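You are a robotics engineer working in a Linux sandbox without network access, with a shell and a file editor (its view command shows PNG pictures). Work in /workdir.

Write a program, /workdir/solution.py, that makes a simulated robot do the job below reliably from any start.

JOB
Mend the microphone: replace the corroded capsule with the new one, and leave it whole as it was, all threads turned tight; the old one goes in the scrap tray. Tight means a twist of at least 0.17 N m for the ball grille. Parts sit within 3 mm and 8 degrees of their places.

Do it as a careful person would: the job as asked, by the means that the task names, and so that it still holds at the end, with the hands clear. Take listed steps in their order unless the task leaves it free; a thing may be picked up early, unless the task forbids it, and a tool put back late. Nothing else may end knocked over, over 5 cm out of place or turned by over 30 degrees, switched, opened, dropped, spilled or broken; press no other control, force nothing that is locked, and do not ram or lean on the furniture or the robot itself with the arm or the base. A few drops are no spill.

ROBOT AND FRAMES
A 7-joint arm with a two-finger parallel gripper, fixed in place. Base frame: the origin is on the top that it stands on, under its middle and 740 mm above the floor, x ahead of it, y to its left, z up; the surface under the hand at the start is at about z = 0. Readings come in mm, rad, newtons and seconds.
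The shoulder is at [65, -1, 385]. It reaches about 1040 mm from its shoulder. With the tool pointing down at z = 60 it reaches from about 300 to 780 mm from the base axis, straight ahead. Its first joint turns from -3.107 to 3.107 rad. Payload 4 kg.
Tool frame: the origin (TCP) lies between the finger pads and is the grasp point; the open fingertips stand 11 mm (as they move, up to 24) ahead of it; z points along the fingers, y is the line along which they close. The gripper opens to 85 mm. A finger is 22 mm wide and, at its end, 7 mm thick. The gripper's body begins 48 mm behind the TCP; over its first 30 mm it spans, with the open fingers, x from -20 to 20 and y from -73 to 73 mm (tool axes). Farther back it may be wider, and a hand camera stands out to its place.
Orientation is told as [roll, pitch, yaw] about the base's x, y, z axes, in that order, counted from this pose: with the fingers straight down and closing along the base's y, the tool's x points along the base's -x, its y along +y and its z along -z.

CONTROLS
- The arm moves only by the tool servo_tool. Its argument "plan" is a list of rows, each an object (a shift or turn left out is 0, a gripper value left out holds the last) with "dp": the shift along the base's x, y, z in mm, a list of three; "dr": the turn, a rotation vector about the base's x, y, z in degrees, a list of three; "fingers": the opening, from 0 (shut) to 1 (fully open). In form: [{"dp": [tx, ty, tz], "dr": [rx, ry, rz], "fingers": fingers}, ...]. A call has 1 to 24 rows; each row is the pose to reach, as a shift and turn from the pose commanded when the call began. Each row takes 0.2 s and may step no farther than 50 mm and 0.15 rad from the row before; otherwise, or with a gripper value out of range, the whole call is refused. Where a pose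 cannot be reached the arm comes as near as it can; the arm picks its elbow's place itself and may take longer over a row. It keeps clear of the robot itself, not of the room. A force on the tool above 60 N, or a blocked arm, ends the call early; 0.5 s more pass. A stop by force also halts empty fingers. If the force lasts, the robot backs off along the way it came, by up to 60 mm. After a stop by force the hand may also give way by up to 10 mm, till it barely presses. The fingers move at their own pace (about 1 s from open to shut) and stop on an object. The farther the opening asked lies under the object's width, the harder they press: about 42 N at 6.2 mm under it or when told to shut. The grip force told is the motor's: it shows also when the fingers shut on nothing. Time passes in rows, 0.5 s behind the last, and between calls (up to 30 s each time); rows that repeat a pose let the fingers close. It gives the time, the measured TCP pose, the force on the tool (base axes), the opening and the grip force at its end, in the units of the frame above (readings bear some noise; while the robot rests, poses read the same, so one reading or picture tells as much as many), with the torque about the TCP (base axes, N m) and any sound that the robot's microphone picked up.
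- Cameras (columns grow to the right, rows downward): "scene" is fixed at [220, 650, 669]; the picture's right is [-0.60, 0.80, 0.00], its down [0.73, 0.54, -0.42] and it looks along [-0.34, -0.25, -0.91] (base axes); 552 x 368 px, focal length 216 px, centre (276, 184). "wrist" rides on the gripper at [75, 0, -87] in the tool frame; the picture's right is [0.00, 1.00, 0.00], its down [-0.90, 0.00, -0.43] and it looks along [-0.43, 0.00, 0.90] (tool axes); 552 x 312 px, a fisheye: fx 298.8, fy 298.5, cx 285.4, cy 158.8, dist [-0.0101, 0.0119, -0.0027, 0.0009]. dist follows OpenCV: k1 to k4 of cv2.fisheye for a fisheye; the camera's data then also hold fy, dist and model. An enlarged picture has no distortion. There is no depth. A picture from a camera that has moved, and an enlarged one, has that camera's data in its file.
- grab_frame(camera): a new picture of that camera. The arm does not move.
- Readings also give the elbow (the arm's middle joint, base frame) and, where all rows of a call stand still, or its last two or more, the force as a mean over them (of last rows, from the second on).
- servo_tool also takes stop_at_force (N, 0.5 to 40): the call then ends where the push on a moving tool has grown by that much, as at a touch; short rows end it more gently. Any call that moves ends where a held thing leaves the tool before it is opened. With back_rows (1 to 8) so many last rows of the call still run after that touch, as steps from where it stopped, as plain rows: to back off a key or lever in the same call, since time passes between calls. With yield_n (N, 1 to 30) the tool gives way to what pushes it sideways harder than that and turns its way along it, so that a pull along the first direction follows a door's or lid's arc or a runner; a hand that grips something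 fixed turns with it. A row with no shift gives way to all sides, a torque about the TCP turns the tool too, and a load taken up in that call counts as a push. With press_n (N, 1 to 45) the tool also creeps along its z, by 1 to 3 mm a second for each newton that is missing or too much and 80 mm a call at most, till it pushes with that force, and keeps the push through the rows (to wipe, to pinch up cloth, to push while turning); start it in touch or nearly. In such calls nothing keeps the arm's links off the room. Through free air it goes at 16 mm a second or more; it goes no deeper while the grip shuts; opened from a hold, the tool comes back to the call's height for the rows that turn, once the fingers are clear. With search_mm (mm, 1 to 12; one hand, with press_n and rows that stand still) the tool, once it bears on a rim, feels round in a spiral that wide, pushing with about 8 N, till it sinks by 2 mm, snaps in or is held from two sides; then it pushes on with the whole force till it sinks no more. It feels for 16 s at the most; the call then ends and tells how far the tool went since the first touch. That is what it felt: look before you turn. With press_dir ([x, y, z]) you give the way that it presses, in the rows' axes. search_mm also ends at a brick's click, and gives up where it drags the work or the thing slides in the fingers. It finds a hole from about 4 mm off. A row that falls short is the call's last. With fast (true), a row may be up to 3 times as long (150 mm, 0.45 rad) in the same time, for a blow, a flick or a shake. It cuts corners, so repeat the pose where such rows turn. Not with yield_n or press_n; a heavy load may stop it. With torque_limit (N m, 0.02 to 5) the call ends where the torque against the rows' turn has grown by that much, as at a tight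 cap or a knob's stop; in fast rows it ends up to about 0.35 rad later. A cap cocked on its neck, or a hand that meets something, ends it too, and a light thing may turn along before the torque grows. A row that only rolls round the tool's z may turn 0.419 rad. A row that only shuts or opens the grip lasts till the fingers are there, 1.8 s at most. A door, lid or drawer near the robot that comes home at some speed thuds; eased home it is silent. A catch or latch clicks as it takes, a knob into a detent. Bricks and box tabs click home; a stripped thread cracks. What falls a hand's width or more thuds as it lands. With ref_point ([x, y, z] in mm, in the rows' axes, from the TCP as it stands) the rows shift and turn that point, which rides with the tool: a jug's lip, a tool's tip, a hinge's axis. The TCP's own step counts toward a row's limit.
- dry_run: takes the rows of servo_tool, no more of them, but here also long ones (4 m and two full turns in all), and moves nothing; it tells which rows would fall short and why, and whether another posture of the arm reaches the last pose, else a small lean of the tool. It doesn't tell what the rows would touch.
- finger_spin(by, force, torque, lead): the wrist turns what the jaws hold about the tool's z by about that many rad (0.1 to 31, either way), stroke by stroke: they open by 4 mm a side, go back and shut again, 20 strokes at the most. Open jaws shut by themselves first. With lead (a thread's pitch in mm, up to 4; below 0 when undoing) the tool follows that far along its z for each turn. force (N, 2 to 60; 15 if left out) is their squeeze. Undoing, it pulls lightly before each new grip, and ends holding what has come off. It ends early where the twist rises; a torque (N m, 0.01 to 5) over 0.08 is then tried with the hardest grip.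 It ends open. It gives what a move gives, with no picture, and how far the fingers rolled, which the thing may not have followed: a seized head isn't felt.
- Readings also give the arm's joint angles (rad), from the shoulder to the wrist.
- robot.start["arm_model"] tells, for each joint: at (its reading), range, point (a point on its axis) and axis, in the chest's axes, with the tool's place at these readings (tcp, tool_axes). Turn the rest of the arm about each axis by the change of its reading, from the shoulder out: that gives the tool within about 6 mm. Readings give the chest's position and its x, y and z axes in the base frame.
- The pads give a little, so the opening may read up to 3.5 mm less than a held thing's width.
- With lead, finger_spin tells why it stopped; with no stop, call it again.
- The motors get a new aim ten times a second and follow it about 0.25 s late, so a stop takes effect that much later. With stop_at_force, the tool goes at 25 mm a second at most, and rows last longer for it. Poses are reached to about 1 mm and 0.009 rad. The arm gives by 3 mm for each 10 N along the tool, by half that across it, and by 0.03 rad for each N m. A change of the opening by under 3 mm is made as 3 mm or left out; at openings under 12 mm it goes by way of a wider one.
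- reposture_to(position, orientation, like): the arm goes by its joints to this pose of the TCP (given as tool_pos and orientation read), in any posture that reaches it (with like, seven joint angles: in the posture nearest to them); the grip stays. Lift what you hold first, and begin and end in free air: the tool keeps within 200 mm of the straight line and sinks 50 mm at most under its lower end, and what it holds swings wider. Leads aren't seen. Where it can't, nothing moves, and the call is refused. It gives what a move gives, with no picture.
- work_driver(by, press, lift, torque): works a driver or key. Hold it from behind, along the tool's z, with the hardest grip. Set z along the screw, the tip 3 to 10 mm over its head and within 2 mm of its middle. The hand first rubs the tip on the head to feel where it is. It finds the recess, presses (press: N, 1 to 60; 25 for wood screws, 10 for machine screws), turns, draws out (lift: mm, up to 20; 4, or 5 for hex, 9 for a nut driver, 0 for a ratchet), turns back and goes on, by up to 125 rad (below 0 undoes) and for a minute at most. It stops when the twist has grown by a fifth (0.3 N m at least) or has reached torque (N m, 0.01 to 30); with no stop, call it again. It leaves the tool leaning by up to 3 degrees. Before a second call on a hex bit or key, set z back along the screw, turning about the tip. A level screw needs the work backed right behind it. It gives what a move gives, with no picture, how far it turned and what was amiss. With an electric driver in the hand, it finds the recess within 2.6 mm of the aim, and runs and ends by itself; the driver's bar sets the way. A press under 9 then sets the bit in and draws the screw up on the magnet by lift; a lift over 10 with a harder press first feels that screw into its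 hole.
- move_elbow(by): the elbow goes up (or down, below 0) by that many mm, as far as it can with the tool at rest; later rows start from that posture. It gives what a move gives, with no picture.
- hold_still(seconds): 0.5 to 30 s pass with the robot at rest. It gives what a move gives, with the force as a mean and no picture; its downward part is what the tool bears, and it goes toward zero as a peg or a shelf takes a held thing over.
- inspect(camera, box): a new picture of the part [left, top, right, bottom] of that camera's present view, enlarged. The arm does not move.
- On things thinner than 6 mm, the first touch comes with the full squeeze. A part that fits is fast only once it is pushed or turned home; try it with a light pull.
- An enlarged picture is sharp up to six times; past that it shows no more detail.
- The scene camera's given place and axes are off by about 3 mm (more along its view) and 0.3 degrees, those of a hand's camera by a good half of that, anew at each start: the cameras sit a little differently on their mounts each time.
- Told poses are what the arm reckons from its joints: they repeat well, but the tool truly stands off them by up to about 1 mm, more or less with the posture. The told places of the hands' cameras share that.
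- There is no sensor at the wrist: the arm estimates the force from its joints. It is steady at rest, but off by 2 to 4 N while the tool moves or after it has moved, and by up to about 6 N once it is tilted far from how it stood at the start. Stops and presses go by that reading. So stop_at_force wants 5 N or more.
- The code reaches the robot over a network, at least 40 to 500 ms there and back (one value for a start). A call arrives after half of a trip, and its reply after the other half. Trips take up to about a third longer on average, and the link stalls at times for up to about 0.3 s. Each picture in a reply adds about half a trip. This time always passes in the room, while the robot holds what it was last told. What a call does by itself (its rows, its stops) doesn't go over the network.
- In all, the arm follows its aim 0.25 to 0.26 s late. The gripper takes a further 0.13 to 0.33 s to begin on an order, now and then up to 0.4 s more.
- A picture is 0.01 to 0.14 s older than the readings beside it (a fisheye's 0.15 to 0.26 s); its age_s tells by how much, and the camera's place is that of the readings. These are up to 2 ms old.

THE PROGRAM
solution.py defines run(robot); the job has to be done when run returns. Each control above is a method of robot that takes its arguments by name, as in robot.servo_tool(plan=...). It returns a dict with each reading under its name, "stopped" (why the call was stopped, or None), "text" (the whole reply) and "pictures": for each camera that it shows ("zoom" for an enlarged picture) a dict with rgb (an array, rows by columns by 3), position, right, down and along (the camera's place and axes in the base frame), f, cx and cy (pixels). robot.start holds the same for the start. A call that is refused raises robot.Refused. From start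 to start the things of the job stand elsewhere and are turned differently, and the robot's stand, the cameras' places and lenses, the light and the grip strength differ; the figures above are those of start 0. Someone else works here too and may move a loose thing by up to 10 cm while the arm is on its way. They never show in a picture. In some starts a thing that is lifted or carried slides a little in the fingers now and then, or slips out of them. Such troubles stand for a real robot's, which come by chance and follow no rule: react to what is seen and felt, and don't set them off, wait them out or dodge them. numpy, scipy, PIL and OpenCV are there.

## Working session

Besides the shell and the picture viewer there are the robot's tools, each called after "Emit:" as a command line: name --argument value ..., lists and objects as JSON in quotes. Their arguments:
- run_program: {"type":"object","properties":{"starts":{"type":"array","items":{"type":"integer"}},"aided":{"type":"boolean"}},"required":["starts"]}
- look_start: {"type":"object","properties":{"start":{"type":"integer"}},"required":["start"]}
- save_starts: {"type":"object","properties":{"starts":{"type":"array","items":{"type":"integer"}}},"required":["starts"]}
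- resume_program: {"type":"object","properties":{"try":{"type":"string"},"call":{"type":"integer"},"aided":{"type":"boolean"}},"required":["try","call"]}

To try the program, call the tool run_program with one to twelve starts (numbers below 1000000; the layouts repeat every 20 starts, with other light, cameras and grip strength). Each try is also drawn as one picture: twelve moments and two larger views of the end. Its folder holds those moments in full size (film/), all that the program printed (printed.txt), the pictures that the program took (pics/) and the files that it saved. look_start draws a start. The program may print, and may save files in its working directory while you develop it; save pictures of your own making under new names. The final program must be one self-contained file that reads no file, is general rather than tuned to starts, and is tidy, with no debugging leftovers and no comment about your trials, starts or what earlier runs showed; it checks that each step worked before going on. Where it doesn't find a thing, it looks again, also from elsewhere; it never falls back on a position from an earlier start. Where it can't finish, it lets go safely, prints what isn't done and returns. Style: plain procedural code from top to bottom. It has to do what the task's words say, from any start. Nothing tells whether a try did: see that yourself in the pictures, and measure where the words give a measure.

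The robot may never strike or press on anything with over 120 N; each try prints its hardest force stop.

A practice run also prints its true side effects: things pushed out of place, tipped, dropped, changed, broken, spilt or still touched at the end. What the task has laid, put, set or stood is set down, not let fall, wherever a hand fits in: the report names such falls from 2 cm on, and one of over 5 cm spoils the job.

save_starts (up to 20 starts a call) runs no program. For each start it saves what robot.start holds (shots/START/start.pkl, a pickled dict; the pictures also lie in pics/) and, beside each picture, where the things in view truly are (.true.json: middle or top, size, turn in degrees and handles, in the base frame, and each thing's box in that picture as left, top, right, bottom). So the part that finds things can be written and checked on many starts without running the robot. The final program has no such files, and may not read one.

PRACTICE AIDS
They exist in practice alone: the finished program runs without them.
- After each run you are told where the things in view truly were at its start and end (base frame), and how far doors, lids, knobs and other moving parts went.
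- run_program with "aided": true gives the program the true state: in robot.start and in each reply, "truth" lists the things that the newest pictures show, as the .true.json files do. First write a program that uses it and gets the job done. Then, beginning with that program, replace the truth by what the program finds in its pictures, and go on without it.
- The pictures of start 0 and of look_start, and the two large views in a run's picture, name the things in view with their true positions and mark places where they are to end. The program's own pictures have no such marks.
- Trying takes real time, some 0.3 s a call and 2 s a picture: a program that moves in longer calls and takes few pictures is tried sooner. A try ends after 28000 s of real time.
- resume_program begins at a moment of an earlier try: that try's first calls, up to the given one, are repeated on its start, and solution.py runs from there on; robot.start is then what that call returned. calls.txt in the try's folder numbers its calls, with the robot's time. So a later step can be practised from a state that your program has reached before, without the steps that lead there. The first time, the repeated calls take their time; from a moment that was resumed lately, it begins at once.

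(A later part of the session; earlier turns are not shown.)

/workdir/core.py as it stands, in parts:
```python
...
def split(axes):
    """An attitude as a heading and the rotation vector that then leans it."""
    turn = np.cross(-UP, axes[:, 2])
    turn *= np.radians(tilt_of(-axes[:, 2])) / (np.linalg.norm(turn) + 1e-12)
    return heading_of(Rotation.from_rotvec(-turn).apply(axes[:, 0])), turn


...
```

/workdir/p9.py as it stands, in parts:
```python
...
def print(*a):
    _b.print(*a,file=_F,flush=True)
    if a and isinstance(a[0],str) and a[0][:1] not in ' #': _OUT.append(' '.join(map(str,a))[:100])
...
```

```bash
cd /workdir && sed -n 1380,1850p solution.py
```

```text
def is_in_tray(job):
    """Whether the hand camera shows the old capsule within the tray's walls."""
    go_over_tray(job)
    seen = see_resting(job, "old capsule", job.tray.middle + UP * 16, 45.0)
    if seen:
        job.places["old capsule"] = seen
    return bool(seen) and seen.share > 0.75 and over_tray(job, seen.middle)


# ---------------------------------------------------------------- finding the microphone

def sight_grille(job, picture, reach):
    """One sighting of the grille for the calibration: where the camera was and where it saw it."""
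    seen = see_seated(job, "grille", reach, picture, height_slack=2.0)
    if seen:
        job.sightings.append((picture["position"], job.axes, seen.middle - picture["position"]))
    return seen


def calibrate(job):
    """Solves for the microphone's axis and the hand camera's mounting error from the sightings."""
    def misses(x):
        grille, turn = np.array([x[0], x[1], SEATS["grille"]]), Rotation.from_rotvec(x[5:])
        terms = [x[2:5] / 1.8, x[5:] / np.radians(0.2)]
        for eye, axes, sight in job.sightings:
            sight = axes @ turn.apply(axes.T @ sight)
            miss = eye + axes @ x[2:5] + sight - grille
            terms += [np.cross(miss, unit(sight)) / (0.0015 * np.linalg.norm(sight)),
                      [miss @ unit(sight) / (1e-4 * sight @ sight)]]
        return np.concatenate(terms)

    x = least_squares(misses, np.concatenate([job.mic[:2], np.zeros(6)]), loss="soft_l1", f_scale=2.0,
                      x_scale=[1] * 5 + [0.005] * 3).x
    job.mic, job.camera_error = flat(x), x[2:]


def holder_leads(job):
    """Places where the holder may be: from the first pictures, then from a sweep of the table."""
    def ranked(pictures):
        found = [lead for picture in pictures for lead in spot_holders(prepare(dict(picture)))]
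        return [middle for _, middle in sorted(found, key=lambda lead: -lead[0])[:3]]

    first = bearing(job.tcp)
    yield from ranked(job.robot.start["pictures"].values())
    for turn in (0, 25, -25):
        yield from ranked(look_further(job, SHOULDER + 480 * level(first + turn)))


def find_microphone(job):
    """Finds the microphone, calibrates the hand camera on its grille and maps the table."""
    if job.stack:
        return
    for job.mic in holder_leads(job):
        job.sightings = []
        straighten(job, job.mic)
        side = 1 if job.reading["joint angles"][6] > 0 else -1
        move(job, lookout(job.mic), attitude(bearing(job.mic) + side * 135))
        seen = sight_grille(job, close_up(job, job.mic + UP * SEATS["grille"], 85), 50.0)
        if seen:
            job.mic = flat(seen.middle)
            break
    else:
        raise Unfinished("the microphone is nowhere to be seen")
    pictures = []
    for picture in look_round(job, job.mic):
        sight_grille(job, picture, 6.0)
        pictures.append(picture)
    for turn, back in ((-135, 0), (-45, 55), (45, 0), (135, 55)):
        heading = bearing(job.mic) + side * turn
        move(job, job.mic + UP * 205 - level(heading) * back, attitude(heading))
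        sight_grille(job, close_up(job, job.mic + UP * SEATS["grille"], 38), 6.0)
    if len(job.sightings) < 6:
        raise Setback("the grille cannot be made out")
    calibrate(job)
    map_table(job, pictures)
    find_wall(job)
    job.stack = ["socket", "old capsule", "filter", "grille"]
    for place in candidates(job, "new capsule")[:1]:
        job.places["new capsule"] = place


# ---------------------------------------------------------------- work at the microphone

def work_attitude(job, lean=0.0):
    return attitude(bearing(job.mic), lean)


def hover(job, name):
    """Holds the open hand over the part's seat."""
    fingers(job, GRIPS[name].width + 22)
    travel(job, job.mic + UP * (SEATS[name] + 65), work_attitude(job))
    raise_elbow(job)


def sits(job, name, seen, play):
    """Whether the part was seen upright on the microphone's axis, at most this far over its seat."""
    return (bool(seen) and tilt_of(seen.axis) < 6.5 and np.linalg.norm(flat(seen.middle) - job.mic) < 3.5
            and -3.5 < seen.middle[2] - job.height_error - SEATS[name] < play)


def is_home(job, name):
    hover(job, name)
    return sits(job, name, see_on_top(job, name), 2.5)


def check_top(job, name):
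    """Looks for the part on the microphone; notes it as seated, or as a loose part if it is askew."""
    seen = see_on_top(job, name)
    if sits(job, name, seen, 2.5 if name == "filter" else 5.5):
        job.stack.append(name)
    elif seen:
        job.places[name] = seen
    return bool(seen)


def grip_seated(job, name, lean=0.0):
    """Takes hold of the uppermost part on the microphone. The old capsule is known to be home,
    so it tells how far off the heights are that the camera gives from there."""
    hover(job, name)
    seen = see_on_top(job, name)
    if seen is None:
        raise Setback(f"the {name} is not to be seen on the microphone")
    if name != "filter" and sits(job, name, seen, 1.2):
        job.mic = flat(seen.middle)
    if name == "old capsule":
        job.height_error = float(np.clip(seen.middle[2] - SEATS[name], -2.5, 2.5))
    grip, axes = GRIPS[name], work_attitude(job, lean)
    target = job.mic + UP * (seen.middle[2] + grip.point + abs(lean) / 6) - axes[:, 2] * grip.ahead
    line_up(job, target + UP * 30, axes)
    if feel(job, target, 7.0) > 3:
        raise Setback(f"the fingers do not get round the {name}")
    close_on(job, name, seen)


def thrust(job, distance, give=0.3):
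    """Shifts the aim up or down. Under load the arm also gives along its length, so the aim
    moves that way too, which keeps the force upright."""
    return nudge(job, (UP + give * level(bearing(job.mic))) * distance)


def comes_free(job):
    """Tries the gripped part with a light pull and returns whether it came along."""
    rest = job.reading["force"][2]
    for pulled in np.arange(1.5, 12.1, 1.5):
        if rest - thrust(job, 1.5, 0.15)["force"][2] > 11:
            thrust(job, -pulled, 0.15)
            return False
    return True


def unscrew(job):
    """Turns the gripped grille till it has come off its thread. Once it has been turned it may
    merely lie there, so a light pull then comes first."""
    if job.loosened and comes_free(job):
        return
    held, job.held, job.loosened = job.held, None, True
    for _ in range(5):
        stopped = act(job, "finger_spin", by=-31, force=40, lead=-THREAD_PITCH)["stopped"]
        if stopped:
            break
    if "come off" not in (stopped or ""):
        raise Setback("the grille does not come off its thread")
    held.middle, held.axis, held.bias, job.held = UP * 4, -UP, np.zeros(3), held


def pulling_lean(job):
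    """Far out the shoulder has little strength to spare. After a pull that failed the hand leans
    toward it, which draws the arm's own weight in."""
    heights, points, p = relief(job), hull(GRIPS["old capsule"].width + 22), job.mic + UP * 185
    for lean in (-40, -30, -20) if job.failed_pulls % 3 else ():
        if np.isfinite(weigh(job, heights, points, p, bearing(job.mic), lean).cost):
            return lean
    return 0.0


def pull_capsule(job):
    """Pulls the gripped capsule out of its snap fit."""
    start, axes, rest, pulled = job.tcp, job.axes, job.reading["force"][2], 0.0
    job.heard = ""
    while "pop" not in job.heard and (job.tcp[2] < start[2] + 3 or rest - job.reading["force"][2] > 8):
        pulled += 2.5
        stopped = thrust(job, 2.5, 0.15)["stopped"]
        if stopped or rest - job.reading["force"][2] > 54 or pulled > 55:
            if not stopped:
                thrust(job, -pulled, 0.15)
            let_go(job)
            job.failed_pulls += 1
            raise Setback("the capsule does not come out")
    line_up(job, start + UP * 9, axes)


def take_off(job):
    """Takes the uppermost part off the microphone and ends holding it."""
    name = job.stack[-1]
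    grip_seated(job, name, pulling_lean(job) if "capsule" in name else 0.0)
    if name == "grille":
        unscrew(job)
    elif name != "filter":
        pull_capsule(job)
    job.stack.pop()
    foot = held_pose(job)[0][2] + corners(name)[0, 1]
    move(job, job.tcp + UP * (seated_top(job.stack[-1]) + 12 - foot), step=8.0)
    check_held(job)


def bring_over(job):
    """Brings the held part's foot onto the microphone's axis, just over the part that it goes on.
    For the close fits that part is sighted first, from the same posture."""
    name, under = job.held.name, job.stack[-1]

    def pose(gap):
        axes = work_attitude(job, resting_lean(job))
        return job.mic + UP * (seated_top(under) + gap - corners(name)[0, 1]) - axes @ job.held.middle, axes

    if name != "grille":
        travel(job, *pose(55))
        raise_elbow(job)
        check_held(job)
        seen = see_seated(job, under)
        if seen is None:
            raise Setback(f"the {under} is not to be seen on the microphone")
        job.mic = flat(seen.middle)
    travel(job, *pose(14))
    raise_elbow(job)
    check_held(job)
    if abs(resting_lean(job)) > 12:
        raise Setback(f"the {name} has turned in the fingers")
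    line_up(job, *pose(4))


def sink(job):
    """Lowers the held part till a touch and returns how far over its seat it then is."""
    seat, foam = SEATS[job.held.name], job.held.name == "filter"
    depth = 0.0 if foam else 2.0
    feel(job, job.tcp + UP * (seat - depth - held_pose(job)[0][2]), 5.0 if foam else 7.0, depth + 4.5)
    check_held(job)
    return held_pose(job)[0][2] - seat


def seat_held(job):
    """Lowers the held part onto its seat, lifting it and aiming anew where it catches on the rim."""
    name = job.held.name
    near = 10.0 if name == "filter" else 5.5
    for _ in range(3):
        bring_over(job)
        over = sink(job)
        if over > near:
            if name != "filter":
                act(job, "servo_tool", plan=[{}] * 3, press_n=10, search_mm=3)
            over = sink(job)
        if over < near:
            return
        move(job, job.tcp + UP * 35, step=10.0)
    raise Setback(f"the {name} does not go onto its seat")


def put_on(job, name):
    """Leaves the part upright on its seat, not yet pressed or turned home."""
    if name in job.stack:
        return
    pick_upright(job, name)
    job.heard = ""
    seat_held(job)
    let_go(job)
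    job.lost = name
    hover(job, name)
    if check_top(job, name):
        job.lost = None
    if name not in job.stack:
        raise Setback(f"the {name} does not sit right")


def press_capsule(job):
    """Pushes the capsule home with the shut fingertips; returns whether it snapped in."""
    top = seated_top("new capsule") + tip_length(0)
    travel(job, job.mic + UP * (top + 14), work_attitude(job))
    fingers(job, 0)
    for _ in range(2):
        if "snap" in job.heard:
            break
        line_up(job, job.mic + UP * (top + 8), work_attitude(job))
        feel(job, job.mic + UP * (top - 3), 6.0, 6.0)
        rest, pushed = job.reading["force"][2], 0.0
        while "snap" not in job.heard and job.reading["force"][2] - rest < 50 and pushed < 60:
            pushed += 2.5
            if thrust(job, -2.5)["stopped"]:
                break
        thrust(job, pushed)
        move(job, job.mic + UP * (top + 14), step=10.0)
    return "snap" in job.heard


def twist_held(job):
    """Grips the grille hard and returns the twist with which it resists being turned further."""
    fingers(job, 0)
    rest, twist = job.reading["wrist_torque"][2], 0.0
    for _ in range(20):
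        twist = nudge(job, (0, 0, 0), (0, 0, -0.5))["wrist_torque"][2] - rest
        if twist > TIGHTEN_TO:
            break
    fingers(job, GRIPS["grille"].width + 22)
    return twist


def screw_on(job):
    """Turns the gripped grille down its thread, gently at first in case it is crossed, and
    tightens it; returns the twist measured at the end."""
    job.held = None
    if act(job, "finger_spin", by=11, force=20, torque=0.08, lead=THREAD_PITCH)["stopped"]:
        return 0.0
    for _ in range(5):
        if act(job, "finger_spin", by=31, force=20, torque=TIGHTEN_TO, lead=THREAD_PITCH)["stopped"]:
            twist = twist_held(job)
            if twist > TIGHTEN_TO:
                return twist
    return 0.0


# ---------------------------------------------------------------- the job's steps
# Each step returns at once if its work is done, so after a setback they are all gone through again.

def open_microphone(job):
    for name in ("grille", "filter"):
        if name in job.places and job.places[name].middle[2] > SEATS["socket"] and not job.snapped:
            pick_up(job, name, upright=False)
            set_down(job)
        elif "old capsule" in job.stack and job.stack[-1] == name:
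            take_off(job)
            set_down(job)


def scrap_old_capsule(job):
    if job.scrapped:
        return
    for name in ("grille", "filter", "new capsule"):
        if name in job.places and over_tray(job, job.places[name].middle, -size_of(name)):
            pick_up(job, name, upright=False)
            set_down(job)
    if "old capsule" in job.stack:
        take_off(job)
    elif not is_in_tray(job):
        pick_up(job, "old capsule", upright=False)
    if job.held:
        put_in_tray(job)
        if not is_in_tray(job):
            job.lost = "old capsule"
            raise Setback("the old capsule is not to be seen in the tray")
    job.scrapped = True


def fit_new_capsule(job):
    if job.snapped:
        return
    put_on(job, "new capsule")
    job.snapped = press_capsule(job) and is_home(job, "new capsule")
    if not job.snapped:
        take_off(job)
        raise Setback("the new capsule did not snap in")


def fit_filter(job):
    put_on(job, "filter")


def fit_grille(job):
    put_on(job, "grille")
    grip_seated(job, "grille")
    twist = screw_on(job)
    if twist < TIGHTEN_TO or not is_home(job, "grille"):
        take_off(job)
        raise Setback("the grille did not screw home")
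    print(f"The grille holds a twist of {twist:.2f} N m.")


def withdraw(job):
    """Sets down what is still held, lets go of anything else and takes the hand up."""
    if job.held:
        move(job, job.tcp + UP * 30, step=10.0)
        set_down(job)
    elif job.reading["grip_force"] > 5:
        let_go(job)
    try:
        rise(job)
    except Setback:
        if job.tcp[2] < 200:
            raise
    if job.tcp[2] < SURVEY_HEIGHT - 40 or abs(job.reading["joint angles"][2]) > 1.2:
        straighten(job, job.mic)


def take_stock(job):
    """Looks again at the microphone and the table, and for a part that has gone astray."""
    if not job.stack:
        return
    job.searches = {}
    job.places.pop(job.lost, None)
    travel(job, job.mic + UP * 250, work_attitude(job))
    if job.lost and job.lost not in job.stack and check_top(job, job.lost):
        job.lost = None
    elif job.stack[-1] != "socket" and not see_on_top(job, job.stack[-1]) and see_seated(job, job.stack[-2]):
        job.lost = job.stack.pop()
    survey(job)
    if job.lost and job.lost not in job.stack:
        for place in candidates(job, job.lost)[:1]:
            job.places[job.lost] = place
            job.leads.append(place.middle)
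    job.lost = None


STEPS = [("find the microphone", find_microphone),
         ("take off the grille and the pop filter", open_microphone),
         ("put the old capsule in the scrap tray", scrap_old_capsule),
         ("fit the new capsule", fit_new_capsule),
         ("put the pop filter back", fit_filter),
         ("screw the grille tight", fit_grille)]


def begin(robot):
    """What the program knows as it goes."""
    job = SimpleNamespace(
        robot=robot,
        heard="",                   # sounds since they were last cleared
        camera_error=np.zeros(6),   # shift and turn of the hand camera on its mount
        height_error=0.0,           # of the parts on the microphone, as the hand camera shows them
        stack=[],                   # the parts on the microphone, from the bottom up
        places={},                  # the poses of the loose parts
        held=None,                  # the part in the fingers and its pose in the tool's axes
        lost=None,                  # the part to look for after a setback
        searches={},                # the searches under way, by part
        leads=[],                   # the places that they have led to since a part was last picked up
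        shunned=[],                 # poses of the hand that were tried before
        pictures=[],                # of the last survey
        once_clear=np.zeros((int(2 * MAP_REACH / CELL) + 1,) * 2, bool),
        wall=None, tray=None, failed_pulls=0, loosened=False, scrapped=False, snapped=False)
    note(job, robot.start)
    job.mic = flat(job.tcp)
    picture = robot.start["pictures"]["wrist"]
    job.lens = with_camera(picture, job.axes.T @ (picture["position"] - job.tcp), job.axes.T @ camera_axes(picture))
    return job


def run(robot):
    job, done = begin(robot), 0
    for attempt in range(ATTEMPTS):
        try:
            if attempt:
                withdraw(job)
                take_stock(job)
            for done, (_, step) in enumerate(STEPS):
                step(job)
            done = len(STEPS)
            break
        except (Setback, robot.Refused) as setback:
            print(f"Setback: {setback}.")
            if job.reading["clock"] > TIME_LIMIT:
                break
        except Unfinished as reason:
            print(f"Stopped: {reason}.")
            break
    for _ in range(3):
        try:
            withdraw(job)
            break
        except (Setback, Unfinished, robot.Refused) as reason:
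            print(f"The hand did not withdraw: {reason}.")
    left = [what for what, _ in STEPS[done:]]
    print(f"Not done: {'; '.join(left)}." if left else "The microphone is mended.")
```

```bash
cd /workdir && python3 - <<'E'
import glob,cv2,numpy as np,os
def mont(d,fs,out):
    t=[]
    for f in fs:
        im=cv2.resize(cv2.imread(f),(200,170),interpolation=cv2.INTER_AREA); cv2.putText(im,os.path.basename(f)[:9],(2,14),0,0.45,(0,255,255)); t.append(im)
    while len(t)%7: t.append(np.zeros_like(t[0]))
    cv2.imwrite(out,np.vstack([np.hstack(t[i:i+7]) for i in range(0,len(t),7)]))
k=lambda f:int(os.path.basename(f).split('_')[0])
fs=sorted(glob.glob('runs/062_start3011/pics/*_zoom.png'),key=k); mont('',fs[-21:],'/tmp/a.png')
fs=sorted(glob.glob('runs/062_start3004/pics/*_zoom.png'),key=k); print(len(fs)); mont('',fs[10:45],'/tmp/b.png')
E
ls runs/062_start3004; sed -n 60,175p runs/062_start3004/calls.txt | cut -c1-220
```

```text
58
calls.txt
film
film.png
pics
printed.txt
solution.py
60 192.8 s dry_run
61 193.8 s servo_tool
62 195.4 s servo_tool
63 197.2 s servo_tool
64 197.3 s grab_frame
65 198.7 s servo_tool
66 198.8 s inspect
67 199.9 s servo_tool
68 201.3 s servo_tool
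69 202.4 s servo_tool
70 203.8 s servo_tool
71 204.6 s servo_tool
72 206.7 s servo_tool
73 208.4 s servo_tool
74 208.5 s inspect
75 209.6 s servo_tool
76 211.8 s servo_tool
77 213.4 s servo_tool
78 214.3 s servo_tool
79 215.3 s servo_tool
80 216.3 s servo_tool
81 217.3 s servo_tool
82 219.0 s servo_tool
83 220.0 s servo_tool
84 221.0 s servo_tool
85 221.9 s servo_tool
86 222.9 s servo_tool
87 224.9 s servo_tool
88 224.9 s inspect
89 226.0 s dry_run
90 227.0 s servo_tool
91 228.8 s servo_tool
92 230.0 s servo_tool
93 231.2 s servo_tool
94 232.3 s servo_tool
95 233.9 s servo_tool
96 235.4 s servo_tool
97 236.9 s servo_tool
98 237.0 s inspect
99 238.6 s servo_tool
100 242.8 s servo_tool
101 242.8 s grab_frame
102 246.1 s servo_tool
103 246.2 s grab_frame
104 249.4 s servo_tool
105 249.5 s grab_frame
106 252.7 s servo_tool
107 252.8 s grab_frame
108 260.5 s dry_run
109 265.3 s servo_tool
110 267.3 s servo_tool
111 267.4 s grab_frame
112 267.6 s inspect
113 271.4 s dry_run
114 272.8 s servo_tool
115 274.2 s servo_tool
116 276.1 s servo_tool
117 276.1 s inspect
118 277.2 s dry_run
119 278.6 s servo_tool
120 280.0 s servo_tool
121 281.0 s servo_tool
122 281.1 s inspect
123 282.8 s servo_tool
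124 283.8 s servo_tool
125 284.8 s servo_tool
126 285.8 s servo_tool
127 288.4 s servo_tool
128 289.8 s servo_tool
129 289.9 s inspect
130 292.5 s servo_tool
131 292.7 s dry_run
132 294.5 s servo_tool
133 297.0 s servo_tool
134 297.1 s grab_frame
135 299.7 s servo_tool
136 299.8 s inspect
137 301.5 s servo_tool
138 303.1 s servo_tool
139 304.6 s servo_tool
140 306.0 s servo_tool
141 306.2 s dry_run
142 308.1 s servo_tool
143 309.2 s servo_tool
144 309.3 s grab_frame
145 309.5 s inspect
146 311.7 s dry_run
147 312.8 s servo_tool
148 315.3 s servo_tool
149 317.1 s servo_tool
150 317.2 s inspect
151 318.8 s servo_tool
152 319.8 s servo_tool
153 320.8 s servo_tool
154 321.8 s servo_tool
155 324.2 s servo_tool
156 326.2 s servo_tool
157 326.3 s inspect
158 328.4 s servo_tool
159 329.7 s dry_run
160 331.0 s servo_tool
161 334.1 s servo_tool
162 334.2 s grab_frame
163 335.7 s servo_tool
164 335.8 s inspect
165 336.9 s servo_tool
166 338.6 s servo_tool
167 340.0 s servo_tool
168 341.4 s servo_tool
169 341.8 s dry_run
170 343.1 s servo_tool
171 346.7 s servo_tool
172 346.9 s inspect
173 348.5 s servo_tool
174 349.5 s servo_tool
175 350.5 s servo_tool
```

View /tmp/a.png

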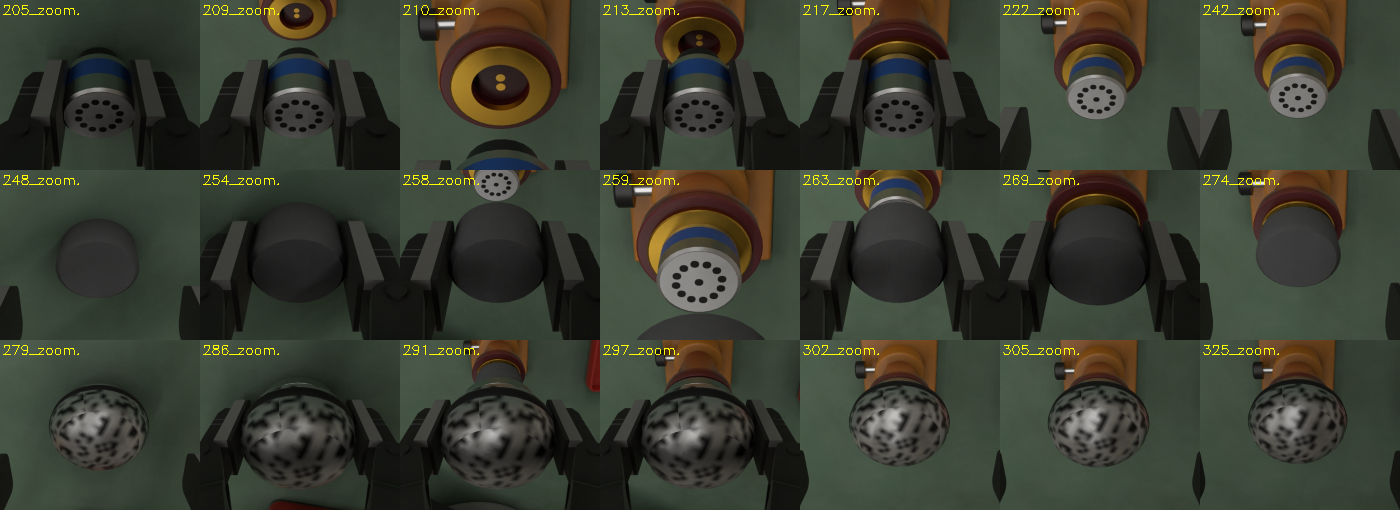

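View /tmp/b.png

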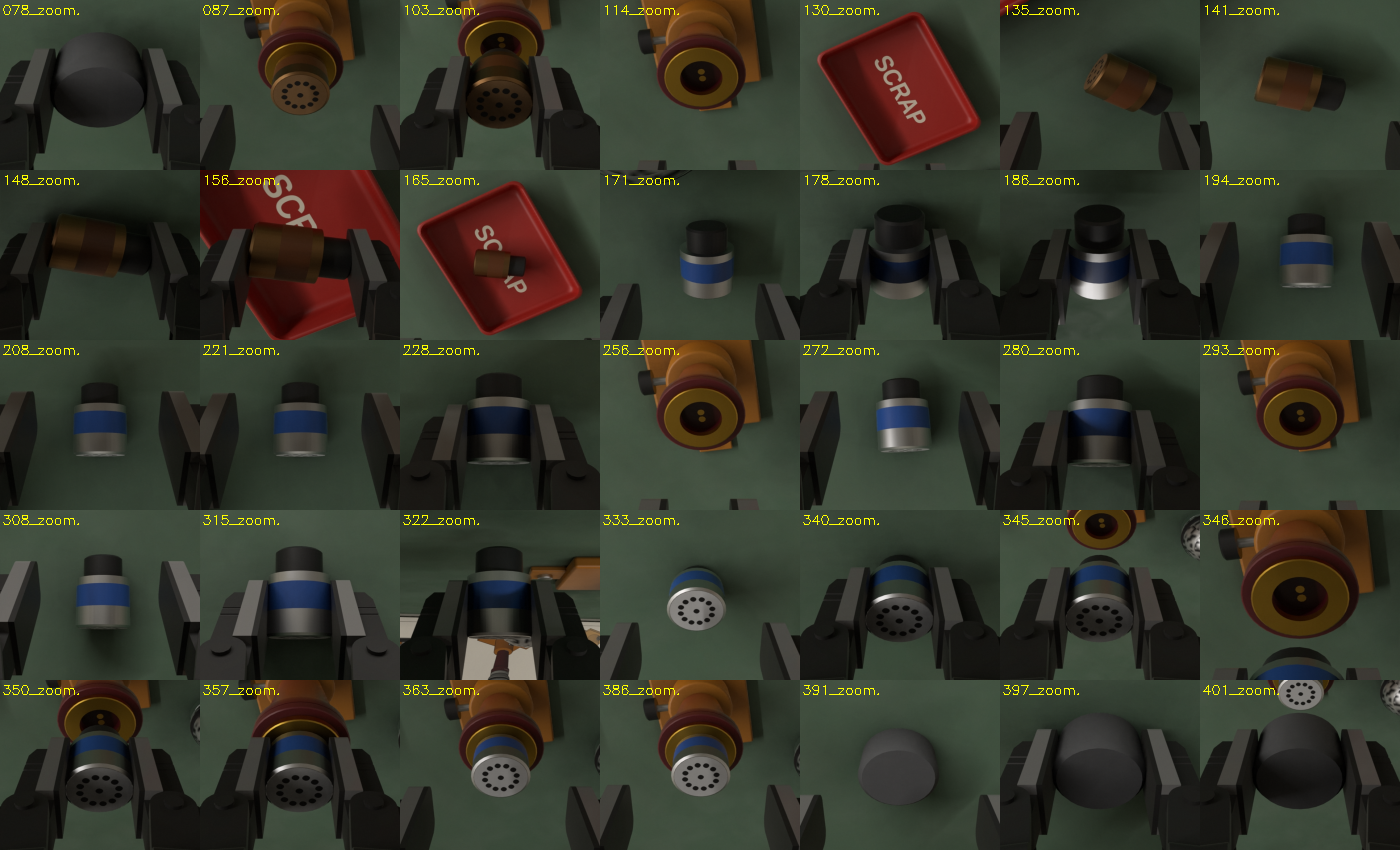

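```bash
cd /workdir && cat > solution.py <<'E'
def run(robot):
    r = robot.start
    print({k: r[k] for k in r if k not in ("pictures", "truth", "arm_model")})
    r = robot.grab_frame(camera="wrist")
    print(r.get("truth"))
E
```

```text
(no output)
```

Emit:
resume_program --try "062_start3004" --call 90 --aided true

```text
start 3004: the program ran to its end; ended at 227 s after 1 calls; force stops 0; side effects: mic capsule old is still touched; picture: runs/063_start3004/film.png
truly, at the start (base frame, mm): new capsule middle [263.0, 434.0, 12.0], turned 91.0 degrees; ball grille middle [150.0, 570.0, 145.0], turned -90.0 degrees; scrap tray top [242.0, 732.0, 4.0], turned -77.0 degrees; leaflet middle [513.0, 470.0, 133.0], turned -104.0 degrees
truly, at the end (base frame, mm): pop filter middle [24.0, 564.0, 12.0], turned -77.0 degrees; new capsule middle [263.0, 434.0, 12.0], turned 91.0 degrees; ball grille middle [279.0, 566.0, 27.0], turned 84.0 degrees; corroded capsule middle [149.0, 569.0, 168.0], turned -89.0 degrees; scrap tray top [242.0, 732.0, 4.0], turned -77.0 degrees; scrap tray middle [242.0, 732.0, 11.0], turned -77.0 degrees; leaflet middle [513.0, 470.0, 133.0], turned -104.0 degrees
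{'stopped': None, 'text': "clock: 227.0\ntool_pos: [148.8, 572.0, 188.8]\norientation: [0.002, -0.003, -1.723]\nforce: [0.0, 0.5, -0.3]\nwrist_torque: [-0.1, -0.23, -0.06]\ngripper_width: 23.6\ngrip_force: 45.2\njoint angles: [1.306, 0.855, -0.213, 1.283, 0.188, 1.025, -0.126]\nelbow: [148.0, 304.0, 662.0]\njoints allow a turn about the tool's z of: [3.491, -3.665]\nchest position: [-0.0, -0.1, 384.7]\nchest axes: [[1.0, 0.0, 0.0], [0.0, 1.0, 0.0], [0.0, 0.0, 1.0]]", 'clock': 227.0, 'tool_pos': [148.8, 572.0, 188.8], 'orientation': [0.002, -0.003, -1.723], 'force': [0.0, 0.5, -0.3], 'wrist_torque': [-0.1, -0.23, -0.06], 'gripper_width': 23.6, 'grip_force': 45.2, 'joint angles': [1.306, 0.855, -0.213, 1.283, 0.188, 1.025, -0.126], 'elbow': [148.0, 304.0, 662.0], "joints allow a turn about the tool's z of": [3.491, -3.665], 'chest position': [-0.0, -0.1, 384.7], 'chest axes': [[1.0, 0.0, 0.0], [0.0, 1.0, 0.0], [0.0, 0.0, 1.0]]}
[{'name': 'pop filter', 'centre': [24.0, 564.0, 12.0], 'size': [33.0, 33.0, 24.0], 'yaw': -77.0, 'tilt': 0, 'foot_top_z': [0.0, 24.0]}, {'name': 'new capsule', 'centre': [263.0, 434.0, 12.0], 'size': [24.0, 24.0, 37.0], 'yaw': 91.0, 'tilt': 90, 'foot_top_z': [0.0, 24.0]}, {'name': 'ball grille', 'centre': [279.0, 566.0, 27.0], 'size': [52.0, 52.0, 54.0], 'yaw': 84.0, 'tilt': 0, 'foot_top_z': [0.0, 54.0]}, {'name': 'corroded capsule', 'centre': [149.0, 569.0, 168.0], 'size': [24.0, 24.0, 37.0], 'yaw': -89.0, 'tilt': 7, 'foot_top_z': [148.0, 188.0]}, {'name': 'scrap tray', 'top': [242.0, 732.0, 4.0], 'size': [100.0, 75.0], 'yaw': -77.0}, {'name': 'scrap tray', 'centre': [242.0, 732.0, 11.0], 'size': [110.0, 85.0, 22.0], 'yaw': -77.0, 'tilt': 0, 'foot_top_z': [0.0, 22.0]}, {'name': 'leaflet', 'centre': [513.0, 470.0, 133.0], 'size': [420.0, 193.0, 265.0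], 'yaw': -104.0, 'tilt': 0, 'foot_top_z': [0.0, 265.0]}]
```

Emit:
resume_program --try "062_start3004" --call 138 --aided true

```text
start 3004: the program ran to its end; ended at 302 s after 1 calls; force stops 0; side effects: mic capsule old is still touched; mic capsule old was dropped, not set down; picture: runs/064_start3004/film.png
truly, at the start (base frame, mm): new capsule middle [263.0, 434.0, 12.0], turned 91.0 degrees; ball grille middle [150.0, 570.0, 145.0], turned -90.0 degrees; scrap tray top [242.0, 732.0, 4.0], turned -77.0 degrees; leaflet middle [513.0, 470.0, 133.0], turned -104.0 degrees
truly, at the end (base frame, mm): pop filter middle [24.0, 564.0, 12.0], turned -77.0 degrees; new capsule middle [263.0, 434.0, 12.0], turned 91.0 degrees; ball grille middle [240.0, 503.0, 27.0], turned 86.0 degrees; corroded capsule middle [242.0, 732.0, 16.0], turned -115.0 degrees; scrap tray top [242.0, 732.0, 4.0], turned -77.0 degrees; scrap tray middle [242.0, 732.0, 11.0], turned -77.0 degrees; leaflet middle [513.0, 470.0, 133.0], turned -104.0 degrees
{'stopped': None, 'text': "clock: 301.4\ntool_pos: [240.6, 728.3, 30.8]\norientation: [0.009, 0.258, -1.813]\nforce: [0.5, -2.6, 3.7]\nwrist_torque: [-0.14, -0.17, 0.18]\ngripper_width: 39.2\ngrip_force: 45.2\njoint angles: [1.283, 1.307, -0.136, 0.827, 0.194, 0.759, -0.098]\nelbow: [180.0, 388.0, 495.0]\njoints allow a turn about the tool's z of: [3.491, -3.491]\nchest position: [-0.0, -0.1, 384.7]\nchest axes: [[1.0, 0.0, 0.0], [0.0, 1.0, 0.0001], [0.0, -0.0001, 1.0]]", 'clock': 301.4, 'tool_pos': [240.6, 728.3, 30.8], 'orientation': [0.009, 0.258, -1.813], 'force': [0.5, -2.6, 3.7], 'wrist_torque': [-0.14, -0.17, 0.18], 'gripper_width': 39.2, 'grip_force': 45.2, 'joint angles': [1.283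, 1.307, -0.136, 0.827, 0.194, 0.759, -0.098], 'elbow': [180.0, 388.0, 495.0], "joints allow a turn about the tool's z of": [3.491, -3.491], 'chest position': [-0.0, -0.1, 384.7], 'chest axes': [[1.0, 0.0, 0.0], [0.0, 1.0, 0.0001], [0.0, -0.0001, 1.0]]}
[{'name': 'pop filter', 'centre': [24.0, 564.0, 12.0], 'size': [33.0, 33.0, 24.0], 'yaw': -77.0, 'tilt': 0, 'foot_top_z': [0.0, 24.0]}, {'name': 'ball grille', 'centre': [240.0, 503.0, 27.0], 'size': [52.0, 52.0, 54.0], 'yaw': 86.0, 'tilt': 0, 'foot_top_z': [0.0, 54.0]}, {'name': 'corroded capsule', 'centre': [242.0, 732.0, 16.0], 'size': [24.0, 24.0, 37.0], 'yaw': -115.0, 'tilt': 87, 'foot_top_z': [-2.0, 34.0]}, {'name': 'scrap tray', 'top': [242.0, 732.0, 4.0], 'size': [100.0, 75.0], 'yaw': -77.0}, {'name': 'scrap tray', 'centre': [242.0, 732.0, 11.0], 'size': [110.0, 85.0, 22.0], 'yaw': -77.0, 'tilt': 0, 'foot_top_z': [0.0, 22.0]}, {'name': 'leaflet', 'centre': [513.0, 470.0, 133.0], 'size': [420.0, 193.0, 265.0], 'yaw': -104.0, 'tilt': 0, 'foot_top_z': [0.0, 265.0]}]
```

Emit:
resume_program --try "062_start3004" --call 144 --aided true

```text
start 3004: the program ran to its end; ended at 308 s after 1 calls; force stops 0; side effects: mic capsule old was dropped, not set down; picture: runs/065_start3004/film.png
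truly, at the start (base frame, mm): new capsule middle [263.0, 434.0, 12.0], turned 91.0 degrees; ball grille middle [150.0, 570.0, 145.0], turned -90.0 degrees; scrap tray top [242.0, 732.0, 4.0], turned -77.0 degrees; leaflet middle [513.0, 470.0, 133.0], turned -104.0 degrees
truly, at the end (base frame, mm): pop filter middle [24.0, 564.0, 12.0], turned -77.0 degrees; new capsule middle [263.0, 434.0, 12.0], turned 91.0 degrees; ball grille middle [240.0, 503.0, 27.0], turned 86.0 degrees; corroded capsule middle [243.0, 738.0, 16.0], turned -114.0 degrees; scrap tray top [240.0, 732.0, 4.0], turned -77.0 degrees; scrap tray middle [240.0, 732.0, 11.0], turned -77.0 degrees; leaflet middle [513.0, 470.0, 133.0], turned -104.0 degrees
{'stopped': None, 'text': 'taken', 'clock': 307.9, 'tool_pos': [232.5, 695.8, 186.7], 'orientation': [0.0, 0.26, -1.815], 'force': [0.3, 0.8, 0.0], 'wrist_torque': [-0.35, -0.16, -0.09], 'gripper_width': 54.8, 'grip_force': 0.2, 'joint angles': [1.258, 0.998, -0.162, 1.005, 0.178, 0.89, -0.096], 'elbow': [173.9, 334.1, 614.0], 'chest position': [-0.0, -0.1, 384.7], 'chest axes': [[1.0, 0.0, 0.0], [0.0, 1.0, 0.0], [0.0, 0.0, 1.0]], 'taken': ''}
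[{'name': 'pop filter', 'centre': [24.0, 564.0, 12.0], 'size': [33.0, 33.0, 24.0], 'yaw': -77.0, 'tilt': 0, 'foot_top_z': [0.0, 24.0]}, {'name': 'new capsule', 'centre': [263.0, 434.0, 12.0], 'size': [24.0, 24.0, 37.0], 'yaw': 91.0, 'tilt': 90, 'foot_top_z': [0.0, 24.0]}, {'name': 'ball grille', 'centre': [240.0, 503.0, 27.0], 'size': [52.0, 52.0, 54.0], 'yaw': 86.0, 'tilt': 0, 'foot_top_z': [0.0, 54.0]}, {'name': 'corroded capsule', 'centre': [243.0, 738.0, 16.0], 'size': [24.0, 24.0, 37.0], 'yaw': -114.0, 'tilt': 90, 'foot_top_z': [1.0, 31.0]}, {'name': 'scrap tray', 'top': [240.0, 732.0, 4.0], 'size': [100.0, 75.0], 'yaw': -77.0}, {'name': 'scrap tray', 'centre': [240.0, 732.0, 11.0], 'size': [110.0, 85.0, 22.0], 'yaw': -77.0, 'tilt': 0, 'foot_top_z': [0.0, 22.0]}, {'name': 'leaflet', 'centre': [513.0, 470.0, 133.0], 'size': [420.0, 193.0, 265.0], 'yaw': -104.0, 'tilt': 0, 'foot_top_z': [0.0, 265.0]}]
```

```bash
cd /workdir && cp old/final_d.py solution.py; ls runs | tail -4
```

```text
062_start3011
063_start3004
064_start3004
065_start3004
```

```bash
cd /workdir && cat > solution.py <<'E'
def run(robot):
    r = robot.start
    print(r["stopped"], r["text"])
    r = robot.grab_frame(camera="wrist")
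    print([t for t in r.get("truth") if "capsule" in t["name"] or "grille" in t["name"]])
E
```

```text
(no output)
```

Emit:
resume_program --try "062_start3004" --call 91 --aided true

```text
start 3004: the program ran to its end; ended at 229 s after 1 calls; force stops 0; side effects: mic capsule old was dropped, not set down; picture: runs/066_start3004/film.png
truly, at the start (base frame, mm): new capsule middle [263.0, 434.0, 12.0], turned 91.0 degrees; ball grille middle [150.0, 570.0, 145.0], turned -90.0 degrees; scrap tray top [242.0, 732.0, 4.0], turned -77.0 degrees; leaflet middle [513.0, 470.0, 133.0], turned -104.0 degrees
truly, at the end (base frame, mm): pop filter middle [24.0, 564.0, 12.0], turned -77.0 degrees; new capsule middle [263.0, 434.0, 12.0], turned 91.0 degrees; ball grille middle [279.0, 566.0, 27.0], turned 84.0 degrees; corroded capsule middle [233.0, 740.0, 16.0], turned -165.0 degrees; scrap tray top [242.0, 732.0, 4.0], turned -77.0 degrees; scrap tray middle [242.0, 732.0, 11.0], turned -77.0 degrees; leaflet middle [513.0, 470.0, 133.0], turned -104.0 degrees
stopped in row 6: the held thing left the tool; the commanded pose is now the measured one clock: 228.8
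tool_pos: [232.5, 691.9, 187.8]
orientation: [0.004, 0.264, -1.815]
force: [-0.2, -1.3, -0.5]
wrist_torque: [0.03, -0.11, 0.02]
gripper_width: 0.0
grip_force: 17.8
joint angles: [1.25, 0.986, -0.18, 1.031, 0.202, 0.874, -0.115]
elbow: [176.0, 331.0, 618.0]
joints allow a turn about the tool's z of: [3.491, -3.491]
chest position: [-0.0, -0.1, 384.7]
chest axes: [[1.0, 0.0, 0.0], [0.0, 1.0, 0.0], [0.0, 0.0, 1.0]]
heard: thud
stopped in row 6: the held thing left the tool; the commanded pose is now the measured one
[{'name': 'ball grille', 'centre': [279.0, 566.0, 27.0], 'size': [52.0, 52.0, 54.0], 'yaw': 84.0, 'tilt': 0, 'foot_top_z': [0.0, 54.0]}, {'name': 'corroded capsule', 'centre': [233.0, 739.0, 17.0], 'size': [24.0, 24.0, 37.0], 'yaw': -168.0, 'tilt': 91, 'foot_top_z': [1.0, 32.0]}]
```

Emit:
resume_program --try "062_start3004" --call 93 --aided true

```text
start 3004: the program ran to its end; ended at 231 s after 1 calls; force stops 0; side effects: mic capsule old was dropped, not set down; picture: runs/067_start3004/film.png
truly, at the start (base frame, mm): new capsule middle [263.0, 434.0, 12.0], turned 91.0 degrees; ball grille middle [150.0, 570.0, 145.0], turned -90.0 degrees; scrap tray top [242.0, 732.0, 4.0], turned -77.0 degrees; leaflet middle [513.0, 470.0, 133.0], turned -104.0 degrees
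truly, at the end (base frame, mm): pop filter middle [24.0, 564.0, 12.0], turned -77.0 degrees; new capsule middle [263.0, 434.0, 12.0], turned 91.0 degrees; ball grille middle [279.0, 566.0, 27.0], turned 84.0 degrees; corroded capsule middle [296.0, 622.0, 12.0], turned -139.0 degrees; scrap tray top [242.0, 732.0, 4.0], turned -77.0 degrees; scrap tray middle [242.0, 732.0, 11.0], turned -77.0 degrees; leaflet middle [513.0, 470.0, 133.0], turned -104.0 degrees
None clock: 231.2
tool_pos: [232.4, 691.6, 229.7]
orientation: [0.004, 0.264, -1.815]
force: [-0.8, 0.3, -0.7]
wrist_torque: [-0.14, -0.16, -0.03]
gripper_width: 16.0
grip_force: 0.1
joint angles: [1.248, 0.941, -0.188, 0.988, 0.194, 0.963, -0.105]
elbow: [173.0, 320.0, 634.0]
joints allow a turn about the tool's z of: [3.491, -3.491]
chest position: [-0.0, -0.1, 384.7]
chest axes: [[1.0, 0.0, 0.0], [0.0, 1.0, 0.0], [0.0, 0.0, 1.0]]
[{'name': 'ball grille', 'centre': [279.0, 566.0, 27.0], 'size': [52.0, 52.0, 54.0], 'yaw': 84.0, 'tilt': 0, 'foot_top_z': [0.0, 54.0]}, {'name': 'corroded capsule', 'centre': [296.0, 622.0, 12.0], 'size': [24.0, 24.0, 37.0], 'yaw': -139.0, 'tilt': 90, 'foot_top_z': [-5.0, 29.0]}]
```

Emit:
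resume_program --try "062_start3004" --call 107 --aided true

```text
start 3004: the program ran to its end; ended at 253 s after 1 calls; force stops 0; side effects: mic capsule old was dropped, not set down; picture: runs/068_start3004/film.png
truly, at the start (base frame, mm): new capsule middle [263.0, 434.0, 12.0], turned 91.0 degrees; ball grille middle [150.0, 570.0, 145.0], turned -90.0 degrees; scrap tray top [242.0, 732.0, 4.0], turned -77.0 degrees; leaflet middle [513.0, 470.0, 133.0], turned -104.0 degrees
truly, at the end (base frame, mm): pop filter middle [24.0, 564.0, 12.0], turned -77.0 degrees; new capsule middle [263.0, 434.0, 12.0], turned 91.0 degrees; ball grille middle [279.0, 566.0, 27.0], turned 84.0 degrees; corroded capsule middle [296.0, 622.0, 12.0], turned -139.0 degrees; scrap tray top [242.0, 732.0, 4.0], turned -77.0 degrees; scrap tray middle [242.0, 732.0, 11.0], turned -77.0 degrees; leaflet middle [513.0, 470.0, 133.0], turned -104.0 degrees
None taken
[{'name': 'new capsule', 'centre': [263.0, 434.0, 12.0], 'size': [24.0, 24.0, 37.0], 'yaw': 91.0, 'tilt': 90, 'foot_top_z': [0.0, 24.0]}, {'name': 'ball grille', 'centre': [279.0, 566.0, 27.0], 'size': [52.0, 52.0, 54.0], 'yaw': 84.0, 'tilt': 0, 'foot_top_z': [0.0, 54.0]}, {'name': 'corroded capsule', 'centre': [296.0, 622.0, 12.0], 'size': [24.0, 24.0, 37.0], 'yaw': -139.0, 'tilt': 90, 'foot_top_z': [-5.0, 29.0]}]
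```

```bash
cd /workdir && cp old/final_d.py solution.py; ls runs | tail -4
```

```text
065_start3004
066_start3004
067_start3004
068_start3004
```

```bash
cd /workdir && grep -l "old capsule is no longer" runs/*/printed.txt | tr '\n' ' '; cat > solution.py <<'E'
def run(robot):
    r = robot.start
    print(r["stopped"], r["tool_pos"], r["orientation"], r["force"], r["gripper_width"])
    r = robot.grab_frame(camera="wrist")
    print([t for t in r.get("truth") if "capsule" in t["name"] or "grille" in t["name"]])
    r = robot.grab_frame(camera="scene")
    print([t for t in r.get("truth") if "capsule" in t["name"] or "grille" in t["name"]])
E
```

```text
runs/032_start21/printed.txt runs/032_start26/printed.txt runs/041_start47/printed.txt runs/042_start20/printed.txt runs/042_start29/printed.txt runs/051_start1005/printed.txt runs/051_start1014/printed.txt runs/051_start1017/printed.txt runs/051_start1018/printed.txt runs/051_start1027/printed.txt runs/051_start1061/printed.txt runs/051_start1089/printed.txt runs/058_start2007/printed.txt runs/059_start2001/printed.txt runs/059_start2002/printed.txt runs/059_start2003/printed.txt runs/059_start2004/printed.txt runs/059_start2005/printed.txt runs/059_start2007/printed.txt runs/059_start2008/printed.txt runs/059_start2009/printed.txt runs/059_start2010/printed.txt runs/059_start2011/printed.txt runs/060_start2001/printed.txt runs/060_start2003/printed.txt runs/060_start2004/printed.txt runs/060_start2005/printed.txt runs/060_start2007/printed.txt runs/060_start2009/printed.txt runs/060_start2012/printed.txt runs/060_start2014/printed.txt runs/061_start2000/printed.txt runs/061_start2013/printed.txt runs/061_start2015/printed.txt runs/061_start2016/printed.txt runs/061_start2017/printed.txt runs/062_start3004/printed.txt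 
```

Emit:
resume_program --try "062_start3004" --call 117 --aided true

```text
start 3004: the program ran to its end; ended at 276 s after 2 calls; force stops 0; side effects: mic capsule old was dropped, not set down; picture: runs/069_start3004/film.png
truly, at the start (base frame, mm): new capsule middle [263.0, 434.0, 12.0], turned 91.0 degrees; ball grille middle [150.0, 570.0, 145.0], turned -90.0 degrees; scrap tray top [242.0, 732.0, 4.0], turned -77.0 degrees; leaflet middle [513.0, 470.0, 133.0], turned -104.0 degrees
truly, at the end (base frame, mm): pop filter middle [24.0, 564.0, 12.0], turned -77.0 degrees; new capsule middle [263.0, 434.0, 12.0], turned 91.0 degrees; ball grille middle [240.0, 503.0, 27.0], turned 86.0 degrees; corroded capsule middle [296.0, 622.0, 12.0], turned -139.0 degrees; scrap tray top [242.0, 732.0, 4.0], turned -77.0 degrees; scrap tray middle [242.0, 732.0, 11.0], turned -77.0 degrees; leaflet middle [513.0, 470.0, 133.0], turned -104.0 degrees
None [283.7, 631.9, 82.4] [0.002, -0.005, -1.908] [0.7, -2.6, 0.4] 42.0
[{'name': 'new capsule', 'centre': [263.0, 434.0, 12.0], 'size': [24.0, 24.0, 37.0], 'yaw': 91.0, 'tilt': 90, 'foot_top_z': [0.0, 24.0]}, {'name': 'ball grille', 'centre': [240.0, 503.0, 27.0], 'size': [52.0, 52.0, 54.0], 'yaw': 86.0, 'tilt': 0, 'foot_top_z': [0.0, 54.0]}, {'name': 'corroded capsule', 'centre': [296.0, 622.0, 12.0], 'size': [24.0, 24.0, 37.0], 'yaw': -139.0, 'tilt': 90, 'foot_top_z': [-5.0, 29.0]}]
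[{'name': 'new capsule', 'centre': [263.0, 434.0, 12.0], 'size': [24.0, 24.0, 37.0], 'yaw': 91.0, 'tilt': 90, 'foot_top_z': [0.0, 24.0]}, {'name': 'ball grille', 'centre': [240.0, 503.0, 27.0], 'size': [52.0, 52.0, 54.0], 'yaw': 86.0, 'tilt': 0, 'foot_top_z': [0.0, 54.0]}, {'name': 'corroded capsule', 'centre': [296.0, 622.0, 12.0], 'size': [24.0, 24.0, 37.0], 'yaw': -139.0, 'tilt': 90, 'foot_top_z': [-5.0, 29.0]}]
```

Emit:
resume_program --try "062_start3004" --call 125 --aided true

```text
start 3004: the program ran to its end; ended at 285 s after 2 calls; force stops 0; side effects: mic capsule old was dropped, not set down; picture: runs/070_start3004/film.png
truly, at the start (base frame, mm): new capsule middle [263.0, 434.0, 12.0], turned 91.0 degrees; ball grille middle [150.0, 570.0, 145.0], turned -90.0 degrees; scrap tray top [242.0, 732.0, 4.0], turned -77.0 degrees; leaflet middle [513.0, 470.0, 133.0], turned -104.0 degrees
truly, at the end (base frame, mm): pop filter middle [24.0, 564.0, 12.0], turned -77.0 degrees; new capsule middle [263.0, 434.0, 12.0], turned 91.0 degrees; ball grille middle [240.0, 503.0, 27.0], turned 86.0 degrees; corroded capsule middle [296.0, 622.0, 12.0], turned -139.0 degrees; scrap tray top [242.0, 732.0, 4.0], turned -77.0 degrees; scrap tray middle [242.0, 732.0, 11.0], turned -77.0 degrees; leaflet middle [513.0, 470.0, 133.0], turned -104.0 degrees
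None [294.9, 624.1, 65.8] [0.005, -0.003, -2.175] [1.4, -1.1, 0.8] 58.8
[{'name': 'new capsule', 'centre': [263.0, 434.0, 12.0], 'size': [24.0, 24.0, 37.0], 'yaw': 91.0, 'tilt': 90, 'foot_top_z': [0.0, 24.0]}, {'name': 'ball grille', 'centre': [240.0, 503.0, 27.0], 'size': [52.0, 52.0, 54.0], 'yaw': 86.0, 'tilt': 0, 'foot_top_z': [0.0, 54.0]}, {'name': 'corroded capsule', 'centre': [296.0, 622.0, 12.0], 'size': [24.0, 24.0, 37.0], 'yaw': -139.0, 'tilt': 90, 'foot_top_z': [-5.0, 29.0]}]
[{'name': 'new capsule', 'centre': [263.0, 434.0, 12.0], 'size': [24.0, 24.0, 37.0], 'yaw': 91.0, 'tilt': 90, 'foot_top_z': [0.0, 24.0]}, {'name': 'ball grille', 'centre': [240.0, 503.0, 27.0], 'size': [52.0, 52.0, 54.0], 'yaw': 86.0, 'tilt': 0, 'foot_top_z': [0.0, 54.0]}, {'name': 'corroded capsule', 'centre': [296.0, 622.0, 12.0], 'size': [24.0, 24.0, 37.0], 'yaw': -139.0, 'tilt': 90, 'foot_top_z': [-5.0, 29.0]}]
```

Emit:
resume_program --try "062_start3004" --call 128 --aided true

```text
start 3004: the program ran to its end; ended at 290 s after 2 calls; force stops 0; side effects: mic capsule old is still touched; picture: runs/071_start3004/film.png
truly, at the start (base frame, mm): new capsule middle [263.0, 434.0, 12.0], turned 91.0 degrees; ball grille middle [150.0, 570.0, 145.0], turned -90.0 degrees; scrap tray top [242.0, 732.0, 4.0], turned -77.0 degrees; leaflet middle [513.0, 470.0, 133.0], turned -104.0 degrees
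truly, at the end (base frame, mm): pop filter middle [24.0, 564.0, 12.0], turned -77.0 degrees; new capsule middle [263.0, 434.0, 12.0], turned 91.0 degrees; ball grille middle [240.0, 503.0, 27.0], turned 86.0 degrees; corroded capsule middle [296.0, 622.0, 12.0], turned -139.0 degrees; scrap tray top [242.0, 732.0, 4.0], turned -77.0 degrees; scrap tray middle [242.0, 732.0, 11.0], turned -77.0 degrees; leaflet middle [513.0, 470.0, 133.0], turned -104.0 degrees
None [295.2, 623.0, 26.9] [0.004, -0.003, -2.175] [0.0, -0.5, -0.4] 39.6
[{'name': 'new capsule', 'centre': [263.0, 434.0, 12.0], 'size': [24.0, 24.0, 37.0], 'yaw': 91.0, 'tilt': 90, 'foot_top_z': [0.0, 24.0]}, {'name': 'ball grille', 'centre': [240.0, 503.0, 27.0], 'size': [52.0, 52.0, 54.0], 'yaw': 86.0, 'tilt': 0, 'foot_top_z': [0.0, 54.0]}, {'name': 'corroded capsule', 'centre': [296.0, 622.0, 12.0], 'size': [24.0, 24.0, 37.0], 'yaw': -139.0, 'tilt': 90, 'foot_top_z': [-5.0, 29.0]}]
[{'name': 'new capsule', 'centre': [263.0, 434.0, 12.0], 'size': [24.0, 24.0, 37.0], 'yaw': 91.0, 'tilt': 90, 'foot_top_z': [0.0, 24.0]}, {'name': 'ball grille', 'centre': [240.0, 503.0, 27.0], 'size': [52.0, 52.0, 54.0], 'yaw': 86.0, 'tilt': 0, 'foot_top_z': [0.0, 54.0]}, {'name': 'corroded capsule', 'centre': [296.0, 622.0, 12.0], 'size': [24.0, 24.0, 37.0], 'yaw': -139.0, 'tilt': 90, 'foot_top_z': [-5.0, 29.0]}]
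```

```bash
cd /workdir && cp old/final_d.py solution.py; ls runs | tail -4
```

```text
068_start3004
069_start3004
070_start3004
071_start3004
```

```bash
cd /workdir && cat > solution.py <<'E'
def run(robot):
    def go(z, n, **k):
        r = robot.servo_tool(plan=[{"dp": [0, 0, z * (i + 1) / n]} for i in range(n)] + [{"dp": [0, 0, z]}], **k)
        t = robot.grab_frame(camera="wrist")["truth"]
        print(r["stopped"], r["tool_pos"], r["force"], r["gripper_width"], [(x["centre"], x["tilt"]) for x in t if "corroded" in x["name"]])
    go(150, 8)
    go(-140, 8)
    go(-10, 3)
    robot.servo_tool(plan=[{"fingers": 0.65}])
    go(60, 4)
E
```

```text
(no output)
```

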